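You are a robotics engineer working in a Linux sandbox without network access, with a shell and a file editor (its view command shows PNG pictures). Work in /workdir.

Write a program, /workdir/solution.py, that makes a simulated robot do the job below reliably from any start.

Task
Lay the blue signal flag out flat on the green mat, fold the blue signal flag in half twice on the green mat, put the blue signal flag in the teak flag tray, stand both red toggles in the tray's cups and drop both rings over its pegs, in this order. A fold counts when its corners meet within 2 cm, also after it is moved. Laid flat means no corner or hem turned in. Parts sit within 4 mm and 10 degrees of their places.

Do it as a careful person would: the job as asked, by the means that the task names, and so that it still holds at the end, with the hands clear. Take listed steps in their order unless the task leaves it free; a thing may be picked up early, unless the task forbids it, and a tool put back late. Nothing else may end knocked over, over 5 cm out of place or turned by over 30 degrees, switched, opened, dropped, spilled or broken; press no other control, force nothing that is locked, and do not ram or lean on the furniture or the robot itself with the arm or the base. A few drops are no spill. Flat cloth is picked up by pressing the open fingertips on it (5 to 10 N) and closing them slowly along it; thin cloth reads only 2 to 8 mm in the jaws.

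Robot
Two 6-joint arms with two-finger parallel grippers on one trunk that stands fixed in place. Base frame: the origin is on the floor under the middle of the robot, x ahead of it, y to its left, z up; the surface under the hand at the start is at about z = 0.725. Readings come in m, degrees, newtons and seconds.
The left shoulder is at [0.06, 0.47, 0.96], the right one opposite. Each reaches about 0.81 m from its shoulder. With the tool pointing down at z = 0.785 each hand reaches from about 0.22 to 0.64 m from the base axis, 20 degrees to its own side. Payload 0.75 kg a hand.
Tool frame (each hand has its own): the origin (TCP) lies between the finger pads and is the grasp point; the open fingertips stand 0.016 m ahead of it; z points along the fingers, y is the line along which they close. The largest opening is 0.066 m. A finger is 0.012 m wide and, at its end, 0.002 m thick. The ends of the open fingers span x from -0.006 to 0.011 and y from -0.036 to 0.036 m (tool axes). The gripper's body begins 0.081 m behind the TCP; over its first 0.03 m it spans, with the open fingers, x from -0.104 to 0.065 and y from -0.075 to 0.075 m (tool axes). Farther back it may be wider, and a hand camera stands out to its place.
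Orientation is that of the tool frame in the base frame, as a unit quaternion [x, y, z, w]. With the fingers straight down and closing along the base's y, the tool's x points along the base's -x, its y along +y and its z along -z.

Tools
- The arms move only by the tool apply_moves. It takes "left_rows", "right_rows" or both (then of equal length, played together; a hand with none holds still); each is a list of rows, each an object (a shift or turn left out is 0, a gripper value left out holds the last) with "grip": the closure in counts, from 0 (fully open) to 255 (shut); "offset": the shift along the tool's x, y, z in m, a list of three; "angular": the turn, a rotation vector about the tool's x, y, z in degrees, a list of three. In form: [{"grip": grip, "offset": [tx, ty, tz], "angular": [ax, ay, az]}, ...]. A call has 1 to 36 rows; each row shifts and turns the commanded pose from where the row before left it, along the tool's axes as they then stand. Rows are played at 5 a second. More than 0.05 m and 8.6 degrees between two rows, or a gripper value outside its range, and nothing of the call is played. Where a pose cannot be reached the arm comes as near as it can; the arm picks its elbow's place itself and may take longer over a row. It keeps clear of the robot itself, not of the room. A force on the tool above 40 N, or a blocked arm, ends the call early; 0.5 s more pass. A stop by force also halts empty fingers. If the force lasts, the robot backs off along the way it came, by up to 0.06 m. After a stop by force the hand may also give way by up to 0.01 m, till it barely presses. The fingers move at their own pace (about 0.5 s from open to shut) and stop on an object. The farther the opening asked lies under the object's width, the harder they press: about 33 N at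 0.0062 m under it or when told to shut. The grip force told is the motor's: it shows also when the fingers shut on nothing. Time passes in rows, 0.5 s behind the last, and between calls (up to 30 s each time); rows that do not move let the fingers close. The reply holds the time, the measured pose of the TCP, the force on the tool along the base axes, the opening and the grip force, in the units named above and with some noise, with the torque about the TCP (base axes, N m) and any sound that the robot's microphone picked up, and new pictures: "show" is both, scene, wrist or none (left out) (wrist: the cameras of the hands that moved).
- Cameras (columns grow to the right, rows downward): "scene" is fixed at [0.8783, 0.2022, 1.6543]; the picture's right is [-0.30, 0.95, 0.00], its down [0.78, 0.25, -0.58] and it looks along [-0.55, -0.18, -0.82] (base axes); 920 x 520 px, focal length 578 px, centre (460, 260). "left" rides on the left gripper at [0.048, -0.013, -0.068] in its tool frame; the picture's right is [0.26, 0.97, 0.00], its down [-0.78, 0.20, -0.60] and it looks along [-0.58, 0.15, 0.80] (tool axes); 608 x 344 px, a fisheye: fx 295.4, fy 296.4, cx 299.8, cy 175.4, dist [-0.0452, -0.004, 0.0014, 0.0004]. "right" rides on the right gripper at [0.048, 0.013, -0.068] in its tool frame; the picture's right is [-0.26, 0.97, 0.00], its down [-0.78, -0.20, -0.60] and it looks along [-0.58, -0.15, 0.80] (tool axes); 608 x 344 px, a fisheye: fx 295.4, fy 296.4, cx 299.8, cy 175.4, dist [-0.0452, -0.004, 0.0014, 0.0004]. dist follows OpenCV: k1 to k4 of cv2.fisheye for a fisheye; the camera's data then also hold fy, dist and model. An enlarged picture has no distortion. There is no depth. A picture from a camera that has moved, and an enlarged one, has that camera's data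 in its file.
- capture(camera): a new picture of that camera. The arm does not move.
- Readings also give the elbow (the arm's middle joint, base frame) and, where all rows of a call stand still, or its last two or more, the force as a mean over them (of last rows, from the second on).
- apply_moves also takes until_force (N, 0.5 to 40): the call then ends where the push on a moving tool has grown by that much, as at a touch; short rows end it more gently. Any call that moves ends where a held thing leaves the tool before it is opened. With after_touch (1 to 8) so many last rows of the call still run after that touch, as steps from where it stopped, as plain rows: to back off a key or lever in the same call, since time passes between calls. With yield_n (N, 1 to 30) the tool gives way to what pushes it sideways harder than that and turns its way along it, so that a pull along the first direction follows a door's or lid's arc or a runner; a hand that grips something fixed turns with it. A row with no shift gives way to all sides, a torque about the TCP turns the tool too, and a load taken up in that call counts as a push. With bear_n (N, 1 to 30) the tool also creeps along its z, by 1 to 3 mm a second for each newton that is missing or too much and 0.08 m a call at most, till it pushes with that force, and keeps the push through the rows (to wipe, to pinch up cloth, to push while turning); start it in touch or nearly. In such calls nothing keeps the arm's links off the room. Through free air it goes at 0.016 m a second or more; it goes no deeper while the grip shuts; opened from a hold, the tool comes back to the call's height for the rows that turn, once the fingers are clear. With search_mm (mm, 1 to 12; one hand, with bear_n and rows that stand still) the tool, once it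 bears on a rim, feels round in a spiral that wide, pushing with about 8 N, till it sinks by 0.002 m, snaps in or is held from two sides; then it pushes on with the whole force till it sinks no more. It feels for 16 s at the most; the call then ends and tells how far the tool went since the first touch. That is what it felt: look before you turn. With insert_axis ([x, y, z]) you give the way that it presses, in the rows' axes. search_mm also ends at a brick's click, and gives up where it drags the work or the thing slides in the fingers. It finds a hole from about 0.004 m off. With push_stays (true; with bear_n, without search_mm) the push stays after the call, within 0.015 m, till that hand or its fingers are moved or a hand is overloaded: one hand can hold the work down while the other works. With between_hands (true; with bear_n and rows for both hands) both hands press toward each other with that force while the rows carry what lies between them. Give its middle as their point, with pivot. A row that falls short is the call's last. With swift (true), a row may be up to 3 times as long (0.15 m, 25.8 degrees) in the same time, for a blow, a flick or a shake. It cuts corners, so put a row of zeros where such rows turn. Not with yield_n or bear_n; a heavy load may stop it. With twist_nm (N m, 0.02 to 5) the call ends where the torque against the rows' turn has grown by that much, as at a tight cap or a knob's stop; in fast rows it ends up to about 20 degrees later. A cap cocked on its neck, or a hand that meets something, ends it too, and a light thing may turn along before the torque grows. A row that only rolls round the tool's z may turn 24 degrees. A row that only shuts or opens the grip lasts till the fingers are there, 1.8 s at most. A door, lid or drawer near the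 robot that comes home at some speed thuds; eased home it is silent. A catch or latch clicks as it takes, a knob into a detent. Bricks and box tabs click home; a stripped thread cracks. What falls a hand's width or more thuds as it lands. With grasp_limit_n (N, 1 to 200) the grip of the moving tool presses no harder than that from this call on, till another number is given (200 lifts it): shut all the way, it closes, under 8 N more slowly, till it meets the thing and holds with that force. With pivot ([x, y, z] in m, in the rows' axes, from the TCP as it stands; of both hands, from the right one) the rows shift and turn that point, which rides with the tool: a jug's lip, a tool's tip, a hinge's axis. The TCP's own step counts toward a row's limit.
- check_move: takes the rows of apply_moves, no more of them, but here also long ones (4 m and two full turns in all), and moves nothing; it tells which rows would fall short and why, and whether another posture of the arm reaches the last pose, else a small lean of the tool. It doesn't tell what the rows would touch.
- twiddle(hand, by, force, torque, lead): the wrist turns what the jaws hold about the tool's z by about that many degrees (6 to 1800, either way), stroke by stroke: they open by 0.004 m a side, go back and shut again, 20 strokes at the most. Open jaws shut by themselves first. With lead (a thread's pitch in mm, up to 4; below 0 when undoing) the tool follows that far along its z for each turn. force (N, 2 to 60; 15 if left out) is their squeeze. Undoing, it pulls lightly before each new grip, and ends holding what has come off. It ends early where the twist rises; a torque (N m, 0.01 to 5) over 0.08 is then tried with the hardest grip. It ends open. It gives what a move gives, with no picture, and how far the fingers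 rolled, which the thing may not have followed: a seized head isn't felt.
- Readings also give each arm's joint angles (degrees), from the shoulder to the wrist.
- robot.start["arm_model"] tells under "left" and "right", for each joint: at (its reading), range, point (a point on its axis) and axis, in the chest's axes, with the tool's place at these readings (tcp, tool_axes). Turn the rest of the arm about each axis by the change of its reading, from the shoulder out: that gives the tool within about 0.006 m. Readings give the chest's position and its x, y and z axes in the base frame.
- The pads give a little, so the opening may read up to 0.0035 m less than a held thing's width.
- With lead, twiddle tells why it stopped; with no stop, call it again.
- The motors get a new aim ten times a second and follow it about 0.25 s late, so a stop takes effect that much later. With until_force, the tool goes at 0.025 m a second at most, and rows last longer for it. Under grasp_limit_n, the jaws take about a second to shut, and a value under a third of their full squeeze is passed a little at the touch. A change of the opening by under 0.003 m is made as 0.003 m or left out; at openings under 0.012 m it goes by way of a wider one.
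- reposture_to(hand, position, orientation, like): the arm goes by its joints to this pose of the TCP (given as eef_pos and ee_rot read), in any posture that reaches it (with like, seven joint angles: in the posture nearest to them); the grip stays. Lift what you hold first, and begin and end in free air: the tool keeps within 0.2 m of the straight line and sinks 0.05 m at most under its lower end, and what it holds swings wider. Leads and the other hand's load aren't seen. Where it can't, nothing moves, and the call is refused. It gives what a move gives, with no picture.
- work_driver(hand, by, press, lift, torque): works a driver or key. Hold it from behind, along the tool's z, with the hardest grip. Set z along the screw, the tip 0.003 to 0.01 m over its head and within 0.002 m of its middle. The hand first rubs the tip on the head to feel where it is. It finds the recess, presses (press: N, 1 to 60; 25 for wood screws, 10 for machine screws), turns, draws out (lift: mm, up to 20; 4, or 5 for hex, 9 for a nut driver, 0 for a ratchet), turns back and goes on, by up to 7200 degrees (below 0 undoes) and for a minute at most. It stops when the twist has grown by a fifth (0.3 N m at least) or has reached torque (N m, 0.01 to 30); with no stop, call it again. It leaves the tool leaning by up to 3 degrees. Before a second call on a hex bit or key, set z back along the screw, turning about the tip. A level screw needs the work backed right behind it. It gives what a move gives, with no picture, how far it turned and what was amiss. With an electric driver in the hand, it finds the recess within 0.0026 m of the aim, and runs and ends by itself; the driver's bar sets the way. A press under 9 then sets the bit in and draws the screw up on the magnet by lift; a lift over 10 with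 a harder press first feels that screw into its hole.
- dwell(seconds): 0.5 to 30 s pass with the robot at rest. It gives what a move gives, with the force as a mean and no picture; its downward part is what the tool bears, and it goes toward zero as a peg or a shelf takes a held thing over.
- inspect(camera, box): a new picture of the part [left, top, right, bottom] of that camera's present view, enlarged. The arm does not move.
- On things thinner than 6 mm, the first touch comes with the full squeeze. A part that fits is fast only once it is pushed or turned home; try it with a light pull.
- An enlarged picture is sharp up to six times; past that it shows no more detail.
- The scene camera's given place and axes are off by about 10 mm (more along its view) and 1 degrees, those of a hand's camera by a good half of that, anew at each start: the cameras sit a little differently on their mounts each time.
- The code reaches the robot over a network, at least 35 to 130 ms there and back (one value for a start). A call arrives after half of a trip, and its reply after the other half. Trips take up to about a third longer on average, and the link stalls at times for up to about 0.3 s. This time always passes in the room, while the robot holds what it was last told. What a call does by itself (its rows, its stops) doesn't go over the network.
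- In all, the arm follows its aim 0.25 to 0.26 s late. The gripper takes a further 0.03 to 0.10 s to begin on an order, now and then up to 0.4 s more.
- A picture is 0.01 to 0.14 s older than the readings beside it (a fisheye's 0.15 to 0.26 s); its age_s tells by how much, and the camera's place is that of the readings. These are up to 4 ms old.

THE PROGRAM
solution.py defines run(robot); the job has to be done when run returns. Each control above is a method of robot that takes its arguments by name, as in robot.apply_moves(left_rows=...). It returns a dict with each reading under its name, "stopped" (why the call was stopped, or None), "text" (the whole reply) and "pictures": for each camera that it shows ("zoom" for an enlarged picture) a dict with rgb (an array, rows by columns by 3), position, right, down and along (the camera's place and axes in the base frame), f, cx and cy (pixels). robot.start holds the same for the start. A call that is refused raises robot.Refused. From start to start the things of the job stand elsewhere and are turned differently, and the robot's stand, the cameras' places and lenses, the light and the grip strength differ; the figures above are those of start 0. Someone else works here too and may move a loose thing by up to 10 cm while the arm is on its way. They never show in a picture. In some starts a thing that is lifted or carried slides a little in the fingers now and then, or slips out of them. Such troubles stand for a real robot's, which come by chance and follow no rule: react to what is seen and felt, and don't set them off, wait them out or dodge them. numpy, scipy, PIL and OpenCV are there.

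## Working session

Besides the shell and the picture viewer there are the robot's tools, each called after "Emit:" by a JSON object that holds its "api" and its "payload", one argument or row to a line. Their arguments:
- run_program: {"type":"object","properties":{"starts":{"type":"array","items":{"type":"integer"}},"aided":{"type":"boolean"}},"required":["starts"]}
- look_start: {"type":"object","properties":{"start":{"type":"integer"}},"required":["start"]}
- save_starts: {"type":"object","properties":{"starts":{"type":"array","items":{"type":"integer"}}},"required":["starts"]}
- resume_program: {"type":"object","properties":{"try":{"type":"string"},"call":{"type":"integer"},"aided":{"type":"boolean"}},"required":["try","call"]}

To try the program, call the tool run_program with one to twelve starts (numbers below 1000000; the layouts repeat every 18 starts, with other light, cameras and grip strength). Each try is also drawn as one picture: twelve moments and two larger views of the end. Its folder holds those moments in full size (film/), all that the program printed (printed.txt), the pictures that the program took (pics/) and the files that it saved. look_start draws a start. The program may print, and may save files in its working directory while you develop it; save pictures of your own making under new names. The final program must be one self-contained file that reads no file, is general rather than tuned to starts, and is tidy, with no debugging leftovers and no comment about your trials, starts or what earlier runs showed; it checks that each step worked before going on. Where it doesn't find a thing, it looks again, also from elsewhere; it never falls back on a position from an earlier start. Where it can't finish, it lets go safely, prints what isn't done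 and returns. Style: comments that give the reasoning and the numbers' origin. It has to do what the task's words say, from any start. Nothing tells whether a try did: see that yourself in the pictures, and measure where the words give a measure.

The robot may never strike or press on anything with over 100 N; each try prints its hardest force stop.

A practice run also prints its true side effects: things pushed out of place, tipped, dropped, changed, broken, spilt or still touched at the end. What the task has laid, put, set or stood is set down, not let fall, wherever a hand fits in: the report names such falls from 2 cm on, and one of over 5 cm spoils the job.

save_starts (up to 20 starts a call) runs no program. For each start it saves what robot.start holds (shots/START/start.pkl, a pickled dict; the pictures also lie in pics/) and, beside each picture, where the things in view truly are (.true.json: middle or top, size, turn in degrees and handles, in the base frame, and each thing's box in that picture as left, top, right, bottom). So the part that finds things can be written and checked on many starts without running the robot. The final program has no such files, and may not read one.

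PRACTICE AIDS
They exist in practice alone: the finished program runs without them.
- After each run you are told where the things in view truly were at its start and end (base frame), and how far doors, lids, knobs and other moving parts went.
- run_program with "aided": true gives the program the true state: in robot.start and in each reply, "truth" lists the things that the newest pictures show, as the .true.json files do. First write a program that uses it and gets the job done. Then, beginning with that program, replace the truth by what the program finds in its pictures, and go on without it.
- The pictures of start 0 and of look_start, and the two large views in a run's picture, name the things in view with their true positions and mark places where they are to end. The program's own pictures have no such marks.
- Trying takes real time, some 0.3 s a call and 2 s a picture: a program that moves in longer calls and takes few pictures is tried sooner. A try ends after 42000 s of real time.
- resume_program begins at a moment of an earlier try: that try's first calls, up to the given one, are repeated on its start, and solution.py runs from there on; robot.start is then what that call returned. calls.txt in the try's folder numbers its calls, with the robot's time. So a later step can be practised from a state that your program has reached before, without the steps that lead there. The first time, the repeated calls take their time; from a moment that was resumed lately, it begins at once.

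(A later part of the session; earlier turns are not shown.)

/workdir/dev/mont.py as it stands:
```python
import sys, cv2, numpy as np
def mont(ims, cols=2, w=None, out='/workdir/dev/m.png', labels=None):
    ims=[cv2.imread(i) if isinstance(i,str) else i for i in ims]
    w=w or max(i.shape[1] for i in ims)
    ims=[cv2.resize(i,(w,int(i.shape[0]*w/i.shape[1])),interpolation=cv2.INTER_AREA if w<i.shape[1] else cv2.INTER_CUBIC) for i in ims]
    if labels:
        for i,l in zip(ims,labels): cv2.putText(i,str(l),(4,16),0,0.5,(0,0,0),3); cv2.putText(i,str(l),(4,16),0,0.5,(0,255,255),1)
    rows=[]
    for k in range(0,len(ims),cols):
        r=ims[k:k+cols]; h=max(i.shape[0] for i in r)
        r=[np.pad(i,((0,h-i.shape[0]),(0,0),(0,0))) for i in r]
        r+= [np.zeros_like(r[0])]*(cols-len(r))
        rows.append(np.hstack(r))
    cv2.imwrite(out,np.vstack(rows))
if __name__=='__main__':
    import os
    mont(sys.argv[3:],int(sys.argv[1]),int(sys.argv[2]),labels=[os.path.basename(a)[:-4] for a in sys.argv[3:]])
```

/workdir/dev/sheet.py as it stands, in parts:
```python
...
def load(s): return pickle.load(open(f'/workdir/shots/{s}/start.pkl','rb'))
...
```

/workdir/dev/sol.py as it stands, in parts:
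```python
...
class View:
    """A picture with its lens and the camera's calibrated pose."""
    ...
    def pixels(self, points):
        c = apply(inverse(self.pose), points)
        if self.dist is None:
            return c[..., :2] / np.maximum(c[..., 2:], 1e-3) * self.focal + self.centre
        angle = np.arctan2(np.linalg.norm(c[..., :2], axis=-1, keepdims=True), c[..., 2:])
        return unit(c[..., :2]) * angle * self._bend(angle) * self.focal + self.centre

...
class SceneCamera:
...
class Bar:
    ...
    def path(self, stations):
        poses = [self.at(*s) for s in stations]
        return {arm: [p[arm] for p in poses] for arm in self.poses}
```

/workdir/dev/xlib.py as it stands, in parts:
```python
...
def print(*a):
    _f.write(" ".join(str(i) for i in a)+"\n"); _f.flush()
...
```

View /workdir/dev/m.png

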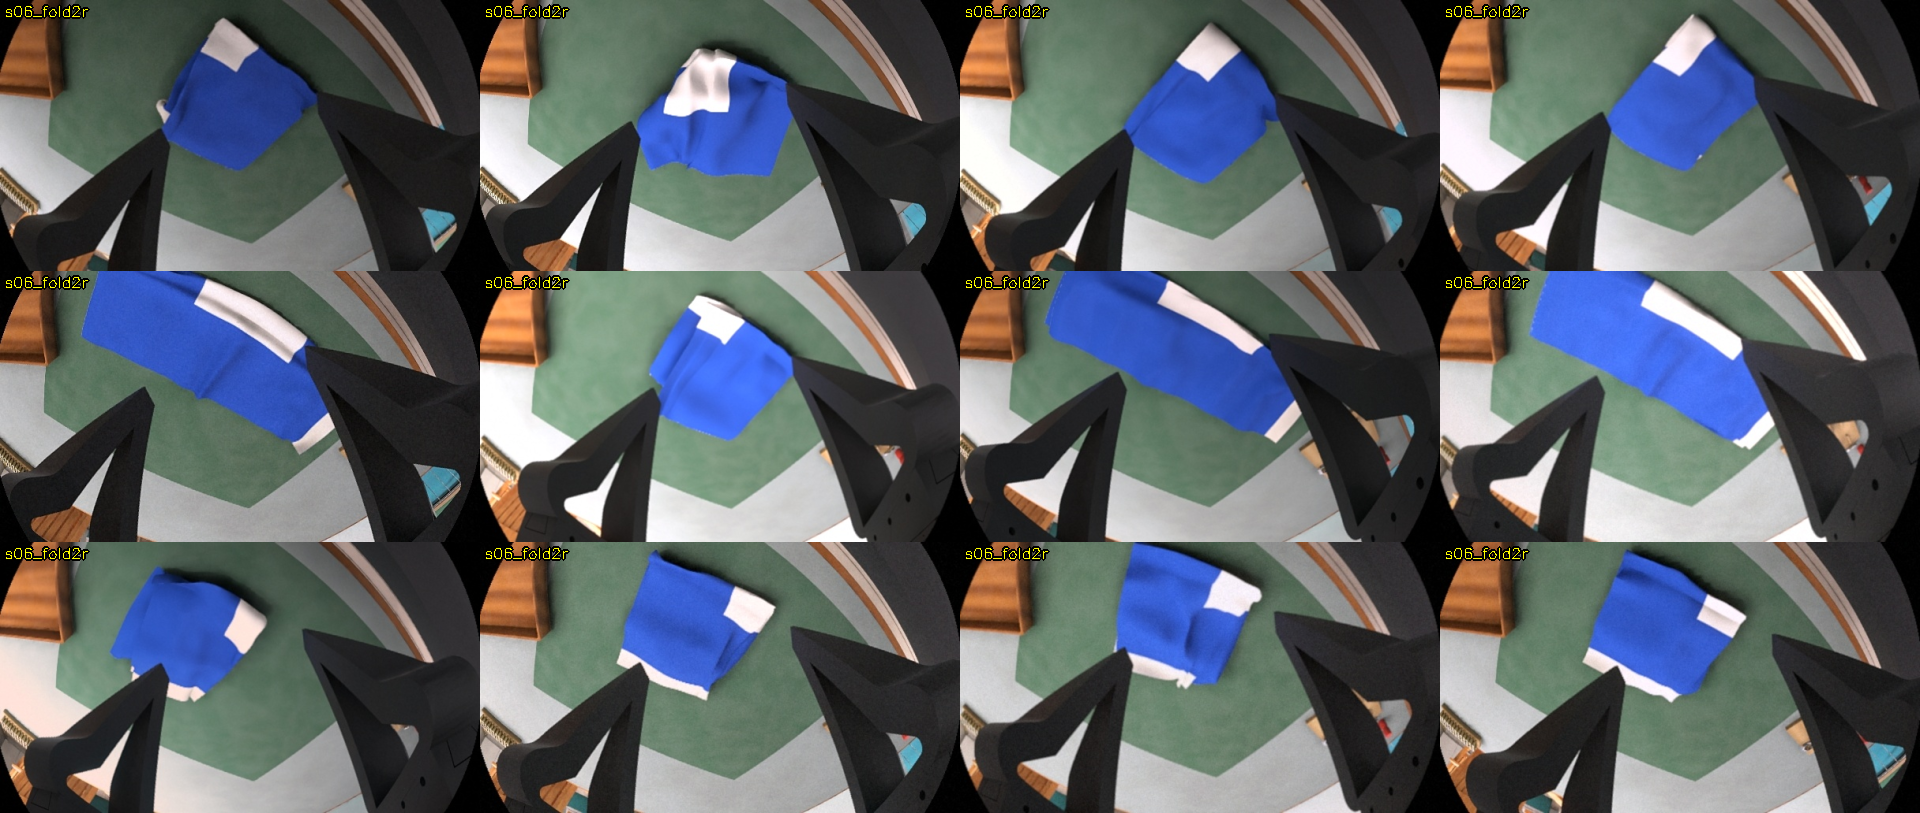

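```bash
cd /workdir; python3 dev/mont.py 5 400 runs/009_start{0,54,108,162,198}/s0[1-5]*.jpg; grep -v "settle\|reach\|felt" runs/009_start0/log.txt | cut -c1-230
```

```text
V 0 mat [0.4204 0.0061 0.0067] [0.0054 0.0011]
down     l t24.7 tip [0.4045 0.1067 0.7312] err [ 0.9 -2.3 -0.3] F [-1.6  0.7  0.7] w 0.0659 0.0 
down     r t24.7 tip [ 0.3986 -0.0856  0.7321] err [0.8 2.9 0.6] F [0.5 1.1 2. ] w 0.0659 0.0 
touch    l t25.4 tip [0.4046 0.108  0.726 ] err [ 1.1 -1.  -0.5] F [-0.7  0.4  2.3] w 0.0659 0.1 
touch    r t25.4 tip [ 0.3972 -0.0881  0.7272] err [-0.6  0.4  0.7] F [1.  1.2 1.8] w 0.0659 0.0 
bear     l t26.6 tip [0.4052 0.1078 0.7256] err [ 1.7 -1.2 -0.9] F [-1.8 -0.1 10.4] w 0.0659 0.0 
bear     r t26.6 tip [ 0.3969 -0.0894  0.7261] err [-0.9 -0.9 -0.4] F [ 2.4  2.8 11.7] w 0.0659 0.0 
drag     l t28.8 tip [0.3788 0.179  0.7257] err [-1.2 -1.2  0.7] F [ 4.3 -5.5  7.5] w 0.0659 0.1 
drag     r t28.8 tip [ 0.3777 -0.1622  0.7259] err [-2.3 -0.5  0.9] F [4.3 5.1 4.5] w 0.0659 0.1 
   GAPS drag t 28.8 [[0.248, 0.194, 0.725], [0.248, -0.183, 0.735], [0.547, -0.182, 0.725], [0.546, 0.188, 0.739]] open 1.0 top 0.739 | 03 [298.  -6.  14.] 12 [299.   1. -10.] 01 [   0. -377.   10.] max 480.0
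   GAPS FLAT t 29.8 [[0.247, 0.199, 0.725], [0.247, -0.175, 0.736], [0.545, -0.175, 0.725], [0.541, 0.197, 0.737]] open 1.0 top 0.74 | 03 [294.  -2.  12.] 12 [298.   0. -11.] 01 [   0. -374.   11.] max 478.0
down     l t32.0 tip [0.4015 0.1822 0.7314] err [ 0.1  1.1 -0.1] F [ 1.5 -1.3  1.4] w 0.0659 0.0 
down     r t32.0 tip [ 0.4041 -0.1565  0.731 ] err [ 0.8 -0.6 -0.5] F [1.2 1.3 2.4] w 0.0659 0.1 
touch    l t32.8 tip [0.4016 0.1825 0.7267] err [0.1 1.3 0.2] F [-4.2  3.1  2.4] w 0.0659 0.1 
touch    r t32.8 tip [ 0.4039 -0.158   0.7263] err [ 0.6 -2.2 -0.2] F [-4.  -2.8  2.7] w 0.0659 0.0 
bear     l t34.0 tip [0.4022 0.1823 0.7258] err [ 0.7  1.1 -0.7] F [0.4 0.5 9.2] w 0.0659 0.0 
bear     r t34.0 tip [ 0.405  -0.1575  0.7262] err [ 1.7 -1.7 -0.3] F [-1.7 -0.6 10.8] w 0.0659 0.0 
shut     l t37.2 tip [0.4025 0.1821 0.7257] err [0. 0. 0.] F [-1.3  0.8 10.4] w 0.0015 32.9 
shut     r t37.2 tip [ 0.4051 -0.1571  0.726 ] err [0. 0. 0.] F [-2.5 -0.8 12.3] w 0.0017 32.7 
   GAPS shut t 37.2 [[0.281, 0.198, 0.725], [0.289, -0.179, 0.735], [0.51, -0.176, 0.725], [0.498, 0.198, 0.739]] open 0.76 top 0.752 | 03 [217.   0.  14.] 12 [221.   3. -10.] 01 [   8. -377.   10.] max 439.0
   GAPS laid t 44.0 [[0.405, 0.192, 0.728], [0.401, -0.185, 0.725], [0.411, -0.182, 0.725], [0.404, 0.191, 0.737]] open 0.41 top 0.765 | 03 [-1. -1.  9.] 12 [10.  3.  0.] 01 [  -4. -377.   -3.] max 377.0
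   GAPS FOLD1 t 45.8 [[0.403, 0.193, 0.73], [0.4, -0.183, 0.725], [0.409, -0.179, 0.725], [0.401, 0.193, 0.74]] open 0.46 top 0.754 | 03 [-2.  0. 10.] 12 [9. 4. 0.] 01 [  -3. -376.   -5.] max 376.0
down     l t54.5 tip [0.3909 0.0066 0.7385] err [ 0.8 -0.7  1.5] F [ 1.5 -2.1  1.9] w 0.0659 0.0 
down     r t54.5 tip [0.2843 0.0093 0.7431] err [-1.9  2.7  2.1] F [1.  2.4 1.1] w 0.0657 0.0 
touch    l t56.5 tip [0.3913 0.0059 0.7267] err [ 1.2 -1.3  1.7] F [-6.7  6.9  1.2] w 0.0659 0.1 
touch    r t56.5 tip [0.2859 0.0081 0.7317] err [-0.3  1.6  2.7] F [-1.3 -6.2  2. ] w 0.0657 0.0 
bear     l t58.9 tip [0.3918 0.006  0.7245] err [ 1.6 -1.3 -0.5] F [-2.6  2.  12.5] w 0.0659 0.1 
bear     r t58.9 tip [0.2854 0.0084 0.7297] err [-0.7  1.8  0.7] F [ 1.8 -4.6 13.3] w 0.0659 0.3 
shut     l t62.0 tip [0.3923 0.0065 0.7244] err [0. 0. 0.] F [ 0.3 -0.8 15.5] w 0.0021 32.9 
shut     r t62.0 tip [0.2848 0.0088 0.7296] err [0. 0. 0.] F [ 0.4 -4.4 10.5] w 0.0021 32.7 
   GAPS shut2 t 62.0 [[0.408, 0.151, 0.73], [0.4, -0.143, 0.725], [0.407, -0.14, 0.725], [0.396, 0.158, 0.737]] open 0.37 top 0.745 | 03 [-12.   7.   7.] 12 [7. 3. 0.] 01 [  -8. -294.   -5.] max 301.0
swung    l t67.6 tip [0.4211 0.0694 0.9056] err [-2.3 -0.8 -6.4] F [ 6.3 -7.   0.2] w 0.0021 33.7 
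swung    r t67.6 tip [ 0.3935 -0.0302  0.9107] err [-3.1  0.  -1.3] F [-4.4 -4.7 -1.2] w 0.0021 33.1 
   GAPS swung t 67.6 [[0.41, 0.081, 0.758], [0.428, 0.084, 0.759], [0.448, 0.09, 0.765], [0.393, 0.082, 0.762]] open 0.08 top 0.926 | 03 [-17.   1.   4.] 12 [20.  6.  6.] 01 [18.  3.  1.] max 56.0
laid2    l t73.2 tip [0.3042 0.0736 0.7423] err [ 5.7 -1.6  7.3] F [ 1.  -1.2  1.2] w 0.0021 32.5 
laid2    r t73.2 tip [ 0.2985 -0.0303  0.7514] err [26.9 -5.1 16.4] F [11.  -1.2  7.6] w 0.0021 32.9 
   GAPS laid2 t 73.2 [[0.441, 0.069, 0.725], [0.445, 0.072, 0.725], [0.443, 0.085, 0.725], [0.411, 0.064, 0.725]] open 0.2 top 0.763 | 03 [-30.  -5.   0.] 12 [-2. 13.  0.] 01 [4. 3. 0.] max 38.0
   GAPS FOLD2 t 75.0 [[0.442, 0.069, 0.725], [0.446, 0.072, 0.725], [0.443, 0.085, 0.725], [0.411, 0.064, 0.725]] open 0.21 top 0.757 | 03 [-31.  -5.   0.] 12 [-3. 13.  0.] 01 [4. 3. 0.] max 38.0
   GAPS rest t 79.7 [[0.442, 0.069, 0.725], [0.445, 0.072, 0.725], [0.441, 0.085, 0.725], [0.411, 0.064, 0.725]] open 0.21 top 0.754 | 03 [-31.  -5.   0.] 12 [-4. 13.  0.] 01 [3. 3. 0.] max 37.0
quarter [[0.2824866771697998, -0.0477742925286293], [0.44994598627090454, -0.052798062562942505], [0.4544260501861572, 0.0965375304222107], [0.2869667410850525, 0.1015613004565239]]
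{'name': 'teak flag tray inside', 'top': [0.408, -0.359, 0.731], 'size': [0.238, 0.223], 'yaw': -66.0}
mode Clow
down     r t83.3 tip [ 0.3028 -0.0302  0.7382] err [ 0.7 -1.  -1.8] F [1.3 2.1 2.3] w 0.0655 0.0 
touch    r t84.5 tip [ 0.3015 -0.0292  0.7245] err [-0.6  0.1 -0.5] F [-2.3 -4.5  1.8] w 0.0655 0.1 
bear     r t86.9 tip [ 0.3022 -0.0283  0.7242] err [ 0.1  0.9 -0.8] F [-3.1 -5.2  6.1] w 0.0655 0.0 
shut     r t91.0 tip [ 0.3047 -0.0298  0.7242] err [0. 0. 0.] F [-1.4 -5.5  8.3] w 0.0023 26.4 
   GAPS shut3 t 91.0 [[0.438, 0.059, 0.725], [0.441, 0.063, 0.725], [0.438, 0.076, 0.726], [0.407, 0.058, 0.725]] open 0.19 top 0.753 | 03 [-31.  -1.   0.] 12 [-3. 13.  1.] 01 [3. 4. 0.] max 36.0
   GAPS mid t 96.4 [[0.404, -0.136, 0.725], [0.411, -0.133, 0.725], [0.396, -0.129, 0.725], [0.396, -0.17, 0.725]] open 0.17 top 0.807 | 03 [ -8. -34.   0.] 12 [-15.   4.   0.] 01 [7. 3. 0.] max 41.0
   GAPS in t 100.1 [[0.456, -0.327, 0.731], [0.464, -0.329, 0.733], [0.458, -0.316, 0.731], [0.452, -0.336, 0.731]] open 0.18 top 0.764 | 03 [-4. -9.  0.] 12 [-6. 13. -2.] 01 [ 8. -2.  2.] max 21.0
   GAPS TRAY t 104.8 [[0.455, -0.326, 0.731], [0.463, -0.329, 0.733], [0.455, -0.315, 0.731], [0.452, -0.336, 0.731]] open 0.19 top 0.759 | 03 [ -3. -10.   0.] 12 [-8. 14. -2.] 01 [ 8. -3.  2.] max 21.0
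```

View /workdir/dev/m.png

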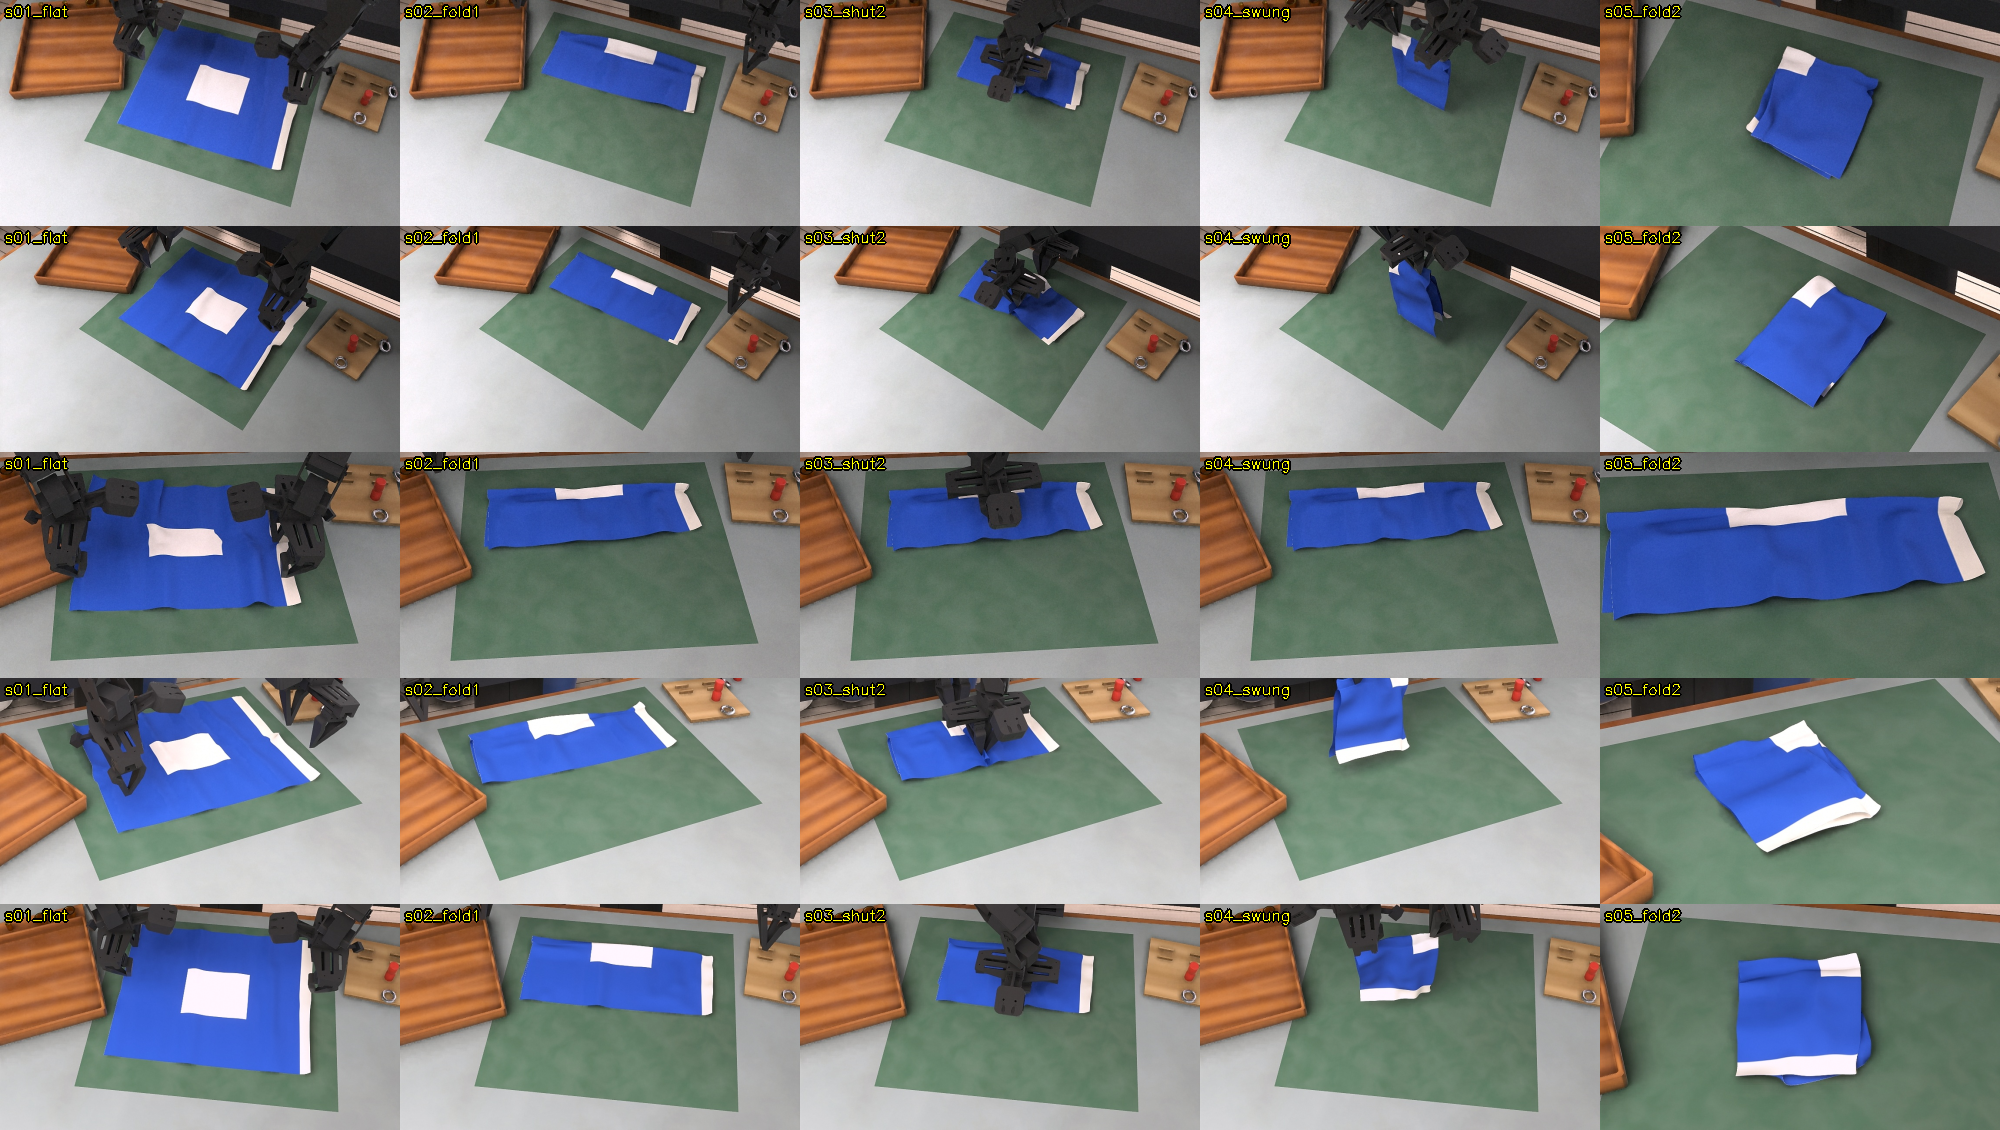

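```bash
cd /workdir; for s in 108 144 18; do echo == $s; grep -v "settle\|reach" runs/009_start$s/log.txt | cut -c1-170 | sed -n '2,16p'; done; for s in 72 108 126; do echo == $s; sed -n '/reach pinch2 r/,/GAPS swung/p' runs/009_start$s/log.txt | grep -v reach| cut -c1-150; done
```

```text
== 108
down     l t26.1 tip [0.4039 0.1055 0.7341] err [ 0.4 -3.5  2.6] F [-2.7  2.   1.2] w 0.066 0.1 
down     r t26.1 tip [ 0.3976 -0.0887  0.7319] err [-0.2 -0.2  0.4] F [-3.9 -4.   1. ] w 0.066 0.1 
touch    l t27.2 tip [0.4057 0.1071 0.7295] err [ 2.2 -2.   3. ] F [-2.6  1.8  1.2] w 0.066 0.0 
touch    r t27.2 tip [ 0.3987 -0.0886  0.7285] err [ 0.9 -0.1  2. ] F [-2.4 -3.5  1.9] w 0.066 0.1 
   felt [np.float64(4.9), np.float64(8.9)] [7, 7]
   felt [np.float64(8.6), np.float64(9.0)] [np.float64(8.0), np.float64(6.0)]
bear     l t29.6 tip [0.4058 0.1085 0.7257] err [ 2.3 -0.5 -0.7] F [ 0.6 -3.  10.6] w 0.066 0.1 
bear     r t29.6 tip [ 0.3998 -0.0887  0.7266] err [ 2.  -0.2  0.1] F [ 1.7  2.4 11. ] w 0.066 0.1 
drag     l t31.9 tip [0.3771 0.1802 0.7262] err [-2.9 -0.8  1.2] F [ 5.4 -5.5  4.3] w 0.066 0.1 
drag     r t31.9 tip [ 0.3778 -0.1646  0.7262] err [-2.2 -3.5  1.2] F [4.9 5.  8. ] w 0.066 0.2 
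   GAPS drag t 31.9 [[0.263, 0.189, 0.725], [0.247, -0.18, 0.741], [0.541, -0.181, 0.725], [0.54, 0.189, 0.738]] open 0.95 top 0.741 | 03 [277.   0.  13.] 12 [294.  -1. -
   GAPS FLAT t 33.2 [[0.288, 0.17, 0.725], [0.248, -0.168, 0.737], [0.528, -0.198, 0.725], [0.537, 0.166, 0.741]] open 0.84 top 0.747 | 03 [249.  -4.  16.] 12 [280. -30. 
down     l t35.8 tip [0.4881 0.1632 0.7378] err [ 6.2 -3.1  1.3] F [-5.5  3.6  2.1] w 0.066 0.1 
down     r t35.8 tip [ 0.4798 -0.1706  0.738 ] err [ 3.7 -0.7  1.5] F [-5.6 -1.7  2.2] w 0.066 0.1 
touch    l t39.6 tip [0.4871 0.1626 0.7289] err [ 5.2 -3.7  2.4] F [ 0.6 -0.2  1.9] w 0.066 0.0 
== 144
down     l t24.9 tip [0.4062 0.1078 0.7342] err [ 3.2 -2.3  2.7] F [ 0.5 -1.2  2.8] w 0.0659 0.1 
down     r t24.9 tip [ 0.3974 -0.0885  0.7312] err [ 0.1 -1.  -0.3] F [1.8 0.8 2.9] w 0.0659 0.0 
touch    l t26.7 tip [0.4063 0.1098 0.7286] err [ 3.2 -0.3  2.2] F [0.1 0.2 1.3] w 0.0659 0.1 
touch    r t26.7 tip [ 0.3981 -0.09    0.7269] err [ 0.7 -2.5  0.4] F [-4.7 -4.2  2.1] w 0.0659 0.0 
   felt [np.float64(8.0), np.float64(9.1)] [7, 7]
bear     l t27.9 tip [0.4045 0.1109 0.7259] err [ 1.5  0.8 -0.6] F [-2.2  2.9 10. ] w 0.0659 0.0 
bear     r t27.9 tip [ 0.3979 -0.0903  0.7255] err [ 0.6 -2.8 -0.9] F [-0.5 -0.1 11.1] w 0.0659 0.1 
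drag     l t30.1 tip [0.3793 0.1839 0.726 ] err [-0.7  0.6  1. ] F [ 4.5 -6.1  6.4] w 0.0659 0.0 
drag     r t30.1 tip [ 0.3799 -0.1666  0.7255] err [-0.1 -3.9  0.5] F [5.6 6.  6.6] w 0.0659 0.2 
   GAPS drag t 30.1 [[0.259, 0.194, 0.725], [0.26, -0.182, 0.735], [0.539, -0.184, 0.725], [0.536, 0.192, 0.737]] open 0.95 top 0.739 | 03 [277.  -2.  12.] 12 [279.  -2. 
   GAPS FLAT t 31.3 [[0.273, 0.171, 0.725], [0.253, -0.177, 0.742], [0.53, -0.198, 0.725], [0.536, 0.169, 0.741]] open 0.88 top 0.746 | 03 [263.  -2.  16.] 12 [277. -21. 
down     l t33.9 tip [0.483  0.1651 0.7358] err [ 2.5 -1.5 -0.6] F [-0.7  1.   2.1] w 0.0659 0.2 
down     r t33.9 tip [ 0.4809 -0.1695  0.7368] err [4.7 2.9 0.3] F [-3.7 -2.4  0.9] w 0.0659 0.1 
touch    l t35.9 tip [0.4811 0.1645 0.7261] err [ 0.6 -2.1 -0.4] F [ 0.2 -0.5  2.2] w 0.0659 0.0 
touch    r t35.9 tip [ 0.4774 -0.1678  0.727 ] err [1.3 4.6 0.5] F [1.1 0.9 2.6] w 0.0659 0.0 
== 18
down     l t24.7 tip [0.4043 0.1067 0.7336] err [ 0.7 -2.7  2.1] F [ 0.  -0.2  1.8] w 0.0659 0.1 
down     r t24.7 tip [ 0.4001 -0.0871  0.7322] err [2.3 1.  0.7] F [1.4 0.7 2. ] w 0.0659 0.1 
touch    l t25.8 tip [0.4053 0.1071 0.7295] err [ 1.8 -2.4  3. ] F [ 0.3 -1.3  1.8] w 0.0659 0.0 
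touch    r t25.8 tip [ 0.3999 -0.0857  0.728 ] err [2.1 2.4 1.5] F [0.6 0.5 2.1] w 0.0659 0.1 
   felt [np.float64(6.2), np.float64(12.2)] [7, 7]
   felt [np.float64(10.1), np.float64(5.7)] [np.float64(7.4), np.float64(4.4)]
bear     l t28.2 tip [0.4052 0.109  0.7263] err [ 1.7 -0.5 -0.2] F [ 2.6 -1.2 12.1] w 0.0657 0.1 
bear     r t28.2 tip [ 0.3984 -0.0865  0.7264] err [ 0.6  1.6 -0.1] F [-2.9 -2.6  7.7] w 0.0659 0.1 
drag     l t30.4 tip [0.3776 0.1819 0.7266] err [-2.4  0.5  1.6] F [ 4.6 -5.   6.1] w 0.0659 0.1 
drag     r t30.4 tip [ 0.3795 -0.1602  0.7259] err [-0.5 -1.4  0.9] F [4.4 6.5 7. ] w 0.0659 0.0 
   GAPS drag t 30.4 [[0.248, 0.191, 0.725], [0.247, -0.183, 0.734], [0.545, -0.181, 0.725], [0.543, 0.191, 0.737]] open 1.0 top 0.737 | 03 [295.   0.  12.] 12 [298.   2. 
   GAPS FLAT t 31.7 [[0.274, 0.184, 0.725], [0.245, -0.183, 0.737], [0.535, -0.195, 0.725], [0.541, 0.17, 0.742]] open 0.92 top 0.743 | 03 [267. -14.  17.] 12 [290. -12. 
down     l t34.3 tip [0.4892 0.1654 0.7369] err [ 3.3 -2.9  0.4] F [-5.1  3.3  1.4] w 0.0659 0.0 
down     r t34.3 tip [ 0.4855 -0.1681  0.736 ] err [ 3.3  0.7 -0.5] F [0.4 0.4 1.3] w 0.0659 0.1 
touch    l t37.0 tip [0.4861 0.1676 0.7262] err [ 0.1 -0.7 -0.2] F [-4.7  2.6  3. ] w 0.0659 0.0 
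== 72
down     l t60.4 tip [0.3847 0.0043 0.7371] err [-1.4  0.4  0.1] F [ 0.9 -2.1  1.1] w 0.0657 0.0 
down     r t60.4 tip [0.2847 0.0066 0.7442] err [2.7 3.7 3.3] F [0.4 0.9 1.2] w 0.0661 0.0 
  settle l [ 1.4 -0.4 -0. ] [ 0.1 -0.2  0.1]
  settle r [-2.7 -3.7 -1. ] [-0.8  0.6 -0.1]
  settle l [ 0.1 -1.4  0.2] [-0.  -0.1  0.1]
  settle r [-0.9 -0.5 -0. ] [-0.3  0.3 -0.1]
  settle l [ 1.2 -2.4  1. ] [-0.5 -0.4  0. ]
  settle r [-0.7 -0.2  0.1] [-0.3  0.3 -0.1]
touch    l t63.6 tip [0.3853 0.0047 0.726 ] err [-0.8  0.8  1. ] F [ 1.9 -2.4  2.9] w 0.0657 0.0 
touch    r t63.6 tip [0.2825 0.0087 0.733 ] err [0.4 5.7 4. ] F [-1.8 -5.5  2.5] w 0.0661 0.1 
   felt [np.float64(14.2), np.float64(9.0)] [10, 10]
bear     l t64.8 tip [0.3848 0.0054 0.7251] err [-1.2  1.5  0.1] F [ 5.1 -7.2 16.2] w 0.0657 0.0 
bear     r t64.8 tip [0.2821 0.0081 0.7293] err [0.1 5.2 0.3] F [-0.3  1.4 11. ] w 0.0661 0.1 
shut     l t66.2 tip [0.3845 0.0058 0.7253] err [0. 0. 0.] F [ 2.4 -3.7  5.1] w 0.0502 0.1 stopped in row 1 (right hand): the held thing left the tool
shut     r t66.2 tip [0.2819 0.0048 0.7288] err [0. 0. 0.] F [0.1 2.6 1.2] w 0.0528 0.1 stopped in row 1 (right hand): the held thing left the tool; t
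   GAPS shut2 t 66.2 [[0.405, 0.189, 0.725], [0.408, -0.17, 0.725], [0.417, -0.168, 0.725], [0.405, 0.172, 0.75]] open 0.44 top 0.75 | 03 [  0. -17.  
swung    l t71.7 tip [0.4226 0.0701 0.9047] err [-0.9 -0.1 -7.3] F [ 5.9 -7.4 -0.6] w 0.0513 0.1 
swung    r t71.7 tip [ 0.3943 -0.0308  0.91  ] err [-2.2 -0.6 -2. ] F [-4.5 -4.5  0. ] w 0.0532 0.0 
   GAPS swung t 71.7 [[0.403, 0.193, 0.725], [0.407, -0.168, 0.725], [0.415, -0.167, 0.725], [0.404, 0.177, 0.749]] open 0.44 top 0.749 | 03 [  1. -16
== 108
down     l t77.6 tip [ 0.3827 -0.0002  0.7581] err [ 4.3 -3.9 21.1] F [-3.6  5.3  1.2] w 0.0658 0.1 
down     r t77.6 tip [ 0.2762 -0.0001  0.7787] err [ 1.4  4.9 37.7] F [ 0.8 -0.2  9.8] w 0.066 0.0 
  settle l [-4.3  3.9 -6.3] [ 0.5  0.7 -0. ]
  settle r [ -1.4  -4.9 -11.3] [-0.8  0.3 -0.3]
  settle l [-1.7  2.6 -1. ] [0.5 0.5 0. ]
  settle r [ -1.4  -4.9 -11.3] [-0.7  0.3 -0.1]
  settle l [ 5.4 -7.   0.8] [-1.9 -1.4  0. ]
  settle r [ -1.4  -4.8 -11.3] [-0.7  0.3 -0.1]
touch    l t81.3 tip [0.3823 0.0066 0.7402] err [ 3.9  3.  15.2] F [-0.8  1.8 -2.6] w 0.0658 0.0 
touch    r t81.3 tip [0.2768 0.003  0.8151] err [ 2.   8.1 86.2] F [-1.2 -2.7 -4. ] w 0.066 0.1 
   felt [np.float64(-4.5), np.float64(-6.0)] [14, 14]
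   felt [np.float64(0.0), np.float64(-3.5)] [np.float64(22.4), np.float64(22.4)]
   felt [np.float64(-0.6), np.float64(-3.7)] [np.float64(22.4), np.float64(22.4)]
   felt [np.float64(-2.3), np.float64(-3.5)] [np.float64(22.4), np.float64(22.4)]
bear     l t85.8 tip [0.3829 0.0042 0.7487] err [ 4.5  0.5 23.7] F [-2.   3.1 -0.3] w 0.0658 0.1 
bear     r t85.8 tip [0.2688 0.0018 0.8128] err [-6.   6.8 83.8] F [ 1.4  4.  -1.5] w 0.066 0.0 
shut     l t87.9 tip [0.3835 0.0041 0.7508] err [0. 0. 0.] F [-4.5  7.2  0.6] w 0.0 23.5 
shut     r t87.9 tip [0.2686 0.0004 0.8126] err [0. 0. 0.] F [ 0.9  2.5 -1.5] w 0.0 23.6 
   GAPS shut2 t 87.9 [[0.362, 0.184, 0.725], [0.404, -0.179, 0.725], [0.413, -0.168, 0.725], [0.384, 0.196, 0.734]] open 0.41 top 0.742 | 03 [22. 12. 
swung    l t93.8 tip [0.426  0.0629 0.9577] err [ 2.5 -7.4 45.7] F [ 6.8 -7.4  1.7] w 0.0 23.6 
swung    r t93.8 tip [ 0.3979 -0.0184  0.9698] err [ 1.4 11.8 57.8] F [-5.3 -4.8 -2. ] w 0.0 23.1 
   GAPS swung t 93.8 [[0.362, 0.184, 0.725], [0.404, -0.179, 0.725], [0.413, -0.168, 0.725], [0.384, 0.196, 0.734]] open 0.41 top 0.742 | 03 [22. 12. 
== 126
down     l t65.4 tip [0.3914 0.0046 0.7401] err [ 1.7 -2.6  3.1] F [ 1.  -1.3  2. ] w 0.0656 0.0 
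down     r t65.4 tip [0.2868 0.0127 0.7444] err [1.  4.7 3.4] F [1.2 2.6 1.9] w 0.066 0.0 
  settle l [-1.7  2.6 -0.9] [0.7 0.4 0.1]
  settle r [-1.  -4.7 -1. ] [-1.1  0.2  0. ]
  settle l [-0.1 -2.8  0.8] [-0.7  0.2  0.2]
  settle r [-0.6 -0.8  0.1] [-0.1  0.2  0.3]
  settle l [ 0.  -0.6  0.1] [-0.4 -0.1 -0.1]
  settle r [-0.5 -0.3  0.2] [-0.   0.2  0.3]
touch    l t68.0 tip [0.3906 0.0064 0.727 ] err [ 0.8 -0.9  2. ] F [-1.4  1.8  0.8] w 0.0656 0.0 
touch    r t68.0 tip [0.2858 0.0085 0.7301] err [0.1 0.5 1.1] F [-1.5 -2.8  1.7] w 0.066 0.0 
   felt [np.float64(21.1), np.float64(24.1)] [14, 14]
   felt [np.float64(15.4), np.float64(14.0)] [np.float64(10.4), np.float64(9.0)]
bear     l t70.5 tip [0.3909 0.0064 0.7264] err [ 1.1 -0.9  1.4] F [-0.8 -1.1 17.4] w 0.0656 0.0 
bear     r t70.5 tip [0.2856 0.0082 0.7288] err [-0.2  0.2 -0.2] F [-0.4 -5.3 16. ] w 0.066 0.1 
shut     l t72.0 tip [0.3908 0.0066 0.7266] err [0. 0. 0.] F [-2.3  1.6  3.9] w 0.0504 1.5 stopped in row 1 (right hand): the held thing left the tool
shut     r t72.0 tip [0.285  0.0077 0.7288] err [0. 0. 0.] F [ 1.3  1.  -1.1] w 0.0488 0.0 stopped in row 1 (right hand): the held thing left the tool
   GAPS shut2 t 72.0 [[0.419, 0.185, 0.726], [0.415, -0.172, 0.725], [0.414, -0.169, 0.726], [0.41, 0.182, 0.743]] open 0.43 top 0.743 | 03 [-9. -3. 1
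swung    l t77.6 tip [0.4219 0.0703 0.9046] err [-1.5  0.1 -7.4] F [ 6.3 -7.6  1.1] w 0.0504 0.0 
swung    r t77.6 tip [ 0.394  -0.0315  0.9104] err [-2.5 -1.3 -1.6] F [-4.9 -4.5 -2.3] w 0.052 0.1 
   GAPS swung t 77.6 [[0.411, 0.193, 0.726], [0.415, -0.167, 0.725], [0.414, -0.164, 0.726], [0.402, 0.19, 0.741]] open 0.43 top 0.741 | 03 [-9. -3. 1
```

```bash
cd /workdir; for s in 108 36 180; do echo == $s; grep -v "settle\|reach\|felt\|GAPS" runs/009_start$s/log.txt | grep -i "stop\|laid2" | cut -c1-330; done; grep -h laid2 runs/009_start*/log.txt | grep -v GAPS | cut -c1-200; sed -n '36,52p' runs/009_start108/calls.txt | cut -c1-200; ls runs/009_start108/film
```

```text
== 108
laid2    l t99.6 tip [0.305  0.0771 0.7433] err [6.5 1.9 8.3] F [ 0.4 -2.   2.5] w 0.0 23.5 
laid2    r t99.6 tip [ 0.2985 -0.0292  0.7465] err [26.9 -4.  11.5] F [10.6 -2.2  7.4] w 0.0 23.6 
== 36
touch    l t64.6 tip [0.3806 0.0032 0.7304] err [ 1.2 -1.4  5.4] F [ 3.8 -5.4 -2. ] w 0.0655 0.0 stopped in row 2 (right hand): the force on the tool passed its limit at 45 N (the readings are from after the stop); the commanded pose is now the measured one
touch    r t64.6 tip [ 0.2824 -0.0131  0.73  ] err [ 6.2 -4.9  1. ] F [-1.5 -1.8  6.8] w 0.0661 0.6 stopped in row 2 (right hand): the force on the tool passed its limit at 45 N (the readings are from after the stop); the commanded pose is now the measured one
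shut     l t71.4 tip [0.3767 0.0072 0.7249] err [0. 0. 0.] F [ 0.5 -2.3  6.8] w 0.002 27.7 stopped in row 5 (right hand): the force on the tool passed its limit at 40 N (the readings are from after the stop); the commanded pose is now the measured one
shut     r t71.4 tip [ 0.2813 -0.0208  0.7294] err [0. 0. 0.] F [-3.1 -7.3 11.2] w 0.0075 0.0 stopped in row 5 (right hand): the force on the tool passed its limit at 40 N (the readings are from after the stop); the commanded pose is now the measured one
laid2    l t82.5 tip [0.3043 0.0753 0.7434] err [5.9 0.1 8.4] F [ 0.5 -0.7  2.1] w 0.002 27.4 
laid2    r t82.5 tip [ 0.2978 -0.0314  0.7443] err [26.3 -6.2  9.3] F [10.3 -1.9  7.4] w 0.0093 0.0 
== 180
shut     l t79.1 tip [ 0.281  -0.0005  0.7279] err [0. 0. 0.] F [-0.8  1.6  3.6] w 0.0019 23.7 stopped in row 5 (left hand): the force on the tool passed its limit at 40 N (the readings are from after the stop); the commanded pose is now the measured one
shut     r t79.1 tip [0.3883 0.0106 0.7258] err [0. 0. 0.] F [-3.9 -5.1  1.1] w 0.0019 24.3 stopped in row 5 (left hand): the force on the tool passed its limit at 40 N (the readings are from after the stop); the commanded pose is now the measured one
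laid2    r t87.6 tip [ 0.3174 -0.0789  0.7461] err [19.  -3.7 11.1] F [0.9 2.5 0.6] w 0.0019 24.1 
laid2    l t87.6 tip [0.2961 0.035  0.7607] err [24.5  9.8 25.7] F [ 0.4 -1.   1.3] w 0.0019 23.8 
shut     r t105.9 tip [ 0.2939 -0.0339  0.7256] err [0. 0. 0.] F [-2.8 -4.2 13.7] w 0.0378 4.0 stopped in row 2 (right hand): the force on the tool passed its limit at 45 N (the readings are from after the stop); the commanded pose is now the measured one
laid2    l t73.2 tip [0.3042 0.0736 0.7423] err [ 5.7 -1.6  7.3] F [ 1.  -1.2  1.2] w 0.0021 32.5 
laid2    r t73.2 tip [ 0.2985 -0.0303  0.7514] err [26.9 -5.1 16.4] F [11.  -1.2  7.6] w 0.0021 32.9 
laid2    l t99.6 tip [0.305  0.0771 0.7433] err [6.5 1.9 8.3] F [ 0.4 -2.   2.5] w 0.0 23.5 
laid2    r t99.6 tip [ 0.2985 -0.0292  0.7465] err [26.9 -4.  11.5] F [10.6 -2.2  7.4] w 0.0 23.6 
laid2    l t83.5 tip [0.303  0.0744 0.7435] err [ 4.5 -0.8  8.5] F [ 1.8 -1.4  1.9] w 0.0504 0.0 
laid2    r t83.5 tip [ 0.2974 -0.0301  0.7473] err [25.9 -4.9 12.3] F [10.8 -1.4  7.1] w 0.052 0.1 
laid2    r t87.6 tip [ 0.321  -0.0712  0.7567] err [22.6  4.  21.7] F [1.  1.  2.2] w 0.0018 25.9 
laid2    l t87.6 tip [0.2949 0.0364 0.7557] err [23.4 11.2 20.7] F [ 0.8 -0.2  1.8] w 0.0 19.5 
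laid2    r t94.5 tip [ 0.3142 -0.0722  0.7519] err [15.7  3.  16.9] F [0.6 1.5 2.3] w 0.002 26.8 
laid2    l t94.5 tip [0.296  0.032  0.7515] err [24.4  6.8 16.5] F [ 0.6 -1.1  1.9] w 0.0022 26.7 
laid2    l t98.6 tip [0.3001 0.0744 0.7368] err [ 1.7 -0.8  1.8] F [ 0.7 -1.6  2.7] w 0.0018 25.4 
laid2    r t98.6 tip [ 0.2981 -0.0338  0.7499] err [26.6 -8.6 14.9] F [9.9 0.8 6.5] w 0.0 19.8 
laid2    r t87.6 tip [ 0.3174 -0.0789  0.7461] err [19.  -3.7 11.1] F [0.9 2.5 0.6] w 0.0019 24.1 
laid2    l t87.6 tip [0.2961 0.035  0.7607] err [24.5  9.8 25.7] F [ 0.4 -1.   1.3] w 0.0019 23.8 
laid2    r t92.5 tip [ 0.3127 -0.0704  0.7537] err [14.2  4.8 18.7] F [1.  0.9 1.4] w 0.0019 25.5 
laid2    l t92.5 tip [0.2975 0.0295 0.7526] err [26.   4.3 17.6] F [1.6 0.1 1.8] w 0.0021 28.0 
laid2    l t82.5 tip [0.3043 0.0753 0.7434] err [5.9 0.1 8.4] F [ 0.5 -0.7  2.1] w 0.002 27.4 
laid2    r t82.5 tip [ 0.2978 -0.0314  0.7443] err [26.3 -6.2  9.3] F [10.3 -1.9  7.4] w 0.0093 0.0 
laid2    l t85.8 tip [0.3053 0.074  0.7428] err [ 6.9 -1.2  7.8] F [ 0.6 -1.3  2. ] w 0.0019 24.8 
laid2    r t85.8 tip [ 0.2976 -0.0321  0.7463] err [26.1 -6.9 11.3] F [10.2 -3.5  7.6] w 0.0 21.1 
laid2    l t77.2 tip [0.3027 0.0744 0.7443] err [ 4.2 -0.9  9.3] F [ 0.7 -0.8  2.3] w 0.0513 0.0 
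laid2    r t77.2 tip [ 0.298  -0.0307  0.7485] err [26.4 -5.5 13.5] F [10.9 -1.1  6.9] w 0.0532 0.0 
laid2    l t94.7 tip [0.3037 0.0739 0.7445] err [ 5.3 -1.3  9.5] F [-0.1 -3.2  1. ] w 0.0019 25.9 
laid2    r t94.7 tip [ 0.2982 -0.0302  0.7486] err [26.7 -5.  13.6] F [10.1 -0.7  7.2] w 0.0019 29.0 
36 56.2 s apply_moves
37 60.0 s apply_moves
38 67.1 s apply_moves
39 68.1 s apply_moves
40 68.9 s apply_moves
41 70.5 s apply_moves
42 70.6 s inspect
43 74.0 s apply_moves
44 75.4 s apply_moves
45 76.8 s apply_moves
46 77.6 s apply_moves
47 78.6 s apply_moves
48 79.4 s apply_moves
49 80.3 s apply_moves
50 81.3 s apply_moves
51 82.2 s apply_moves
52 83.4 s apply_moves
00_0s.png
01_13s.png
02_24s.png
03_36s.png
04_47s.png
05_60s.png
06_67s.png
07_79s.png
08_94s.png
09_106s.png
10_122s.png
11_130s.png
```

View /workdir/runs/009_start108/film.png

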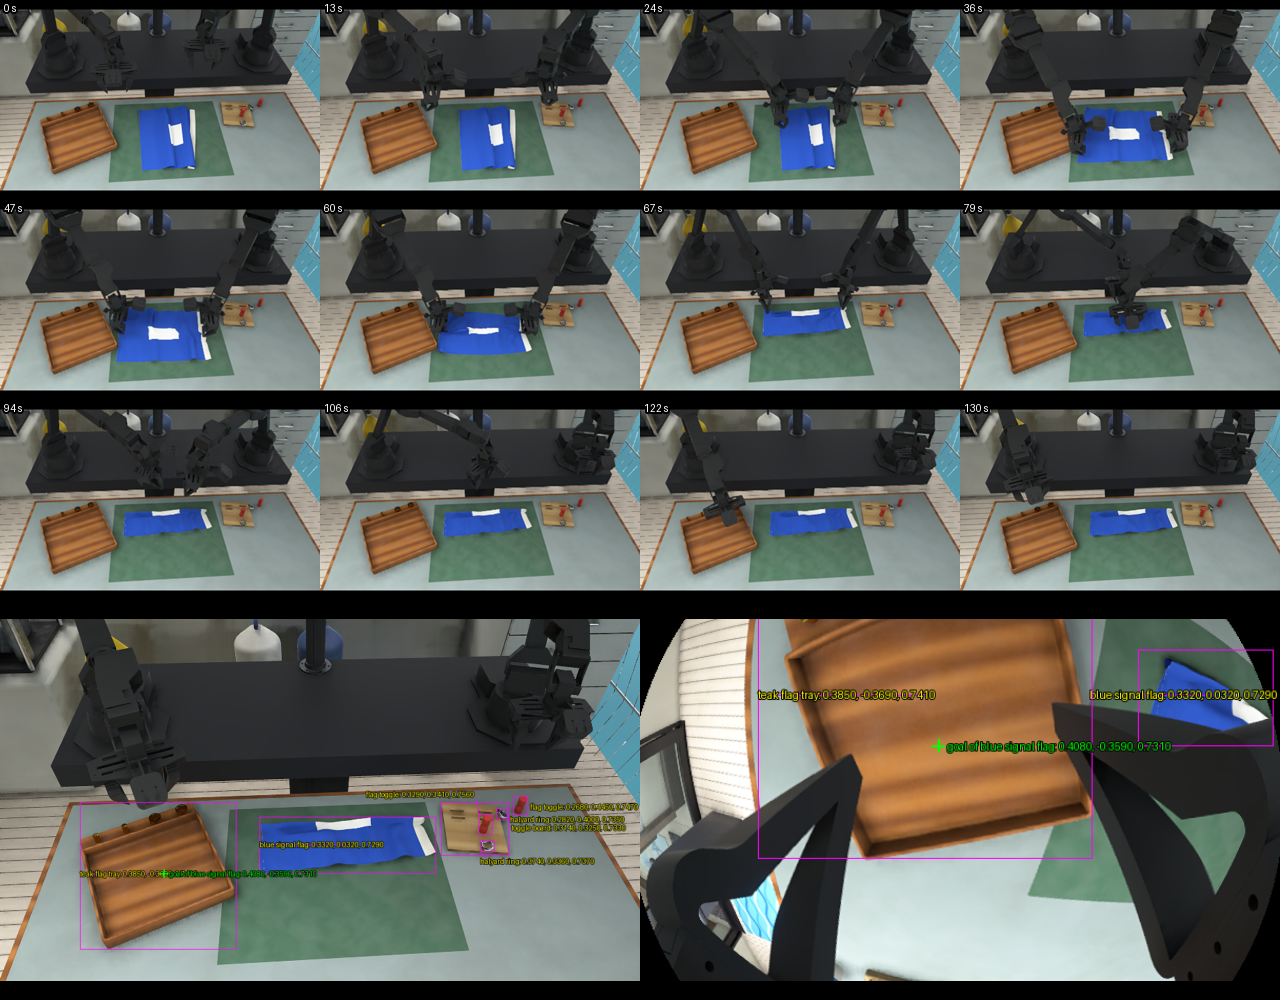

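```bash
cd /workdir; cat > dev/beam.py <<'E'
import pickle,sys,json,numpy as np,cv2
sys.path.insert(0,'/workdir/dev'); from sol import *; from mont import mont
from carve import mk
ims=[]
for s in (0,10,12,5):
    st=pickle.load(open(f'/workdir/shots/{s}/start.pkl','rb')); cam=SceneCamera(); 
    d=pickle.load(open(f'/workdir/runs/009_start0/cal.pkl','rb')) if s==0 else None
    if d: cam.mount=d['scene']
    v=View(st['pictures']['scene'],cam)
    im=cv2.resize(np.clip(v.rgb[...,::-1]**0.6*9,0,255).astype(np.uint8),None,fx=1.5,fy=1.5)
    for (x,z,c) in [(0.16,0.833,(0,255,255)),(0.20,0.833,(0,0,255)),(0.20,0.773,(0,255,0))]:
        p=((v.pixels(np.array([[x,y,z] for y in np.linspace(-.6,.6,13)]))+.5)*1.5).astype(int)
        for q in p: cv2.circle(im,tuple(q),2,c,-1)
    ims.append(im)
mont(ims,2,950)
print(st['arm_model']['left']['point'])
E
python3 dev/beam.py
```

```text
[[0.06, 0.47, -0.048], [0.06, 0.47, 0.0], [0.06, 0.47, 0.0], [0.1642, 0.3302, 0.2513], [0.2836, 0.1701, 0.2406], [0.3433, 0.0901, 0.2352], [0.3423, 0.0914, 0.1305]]
```

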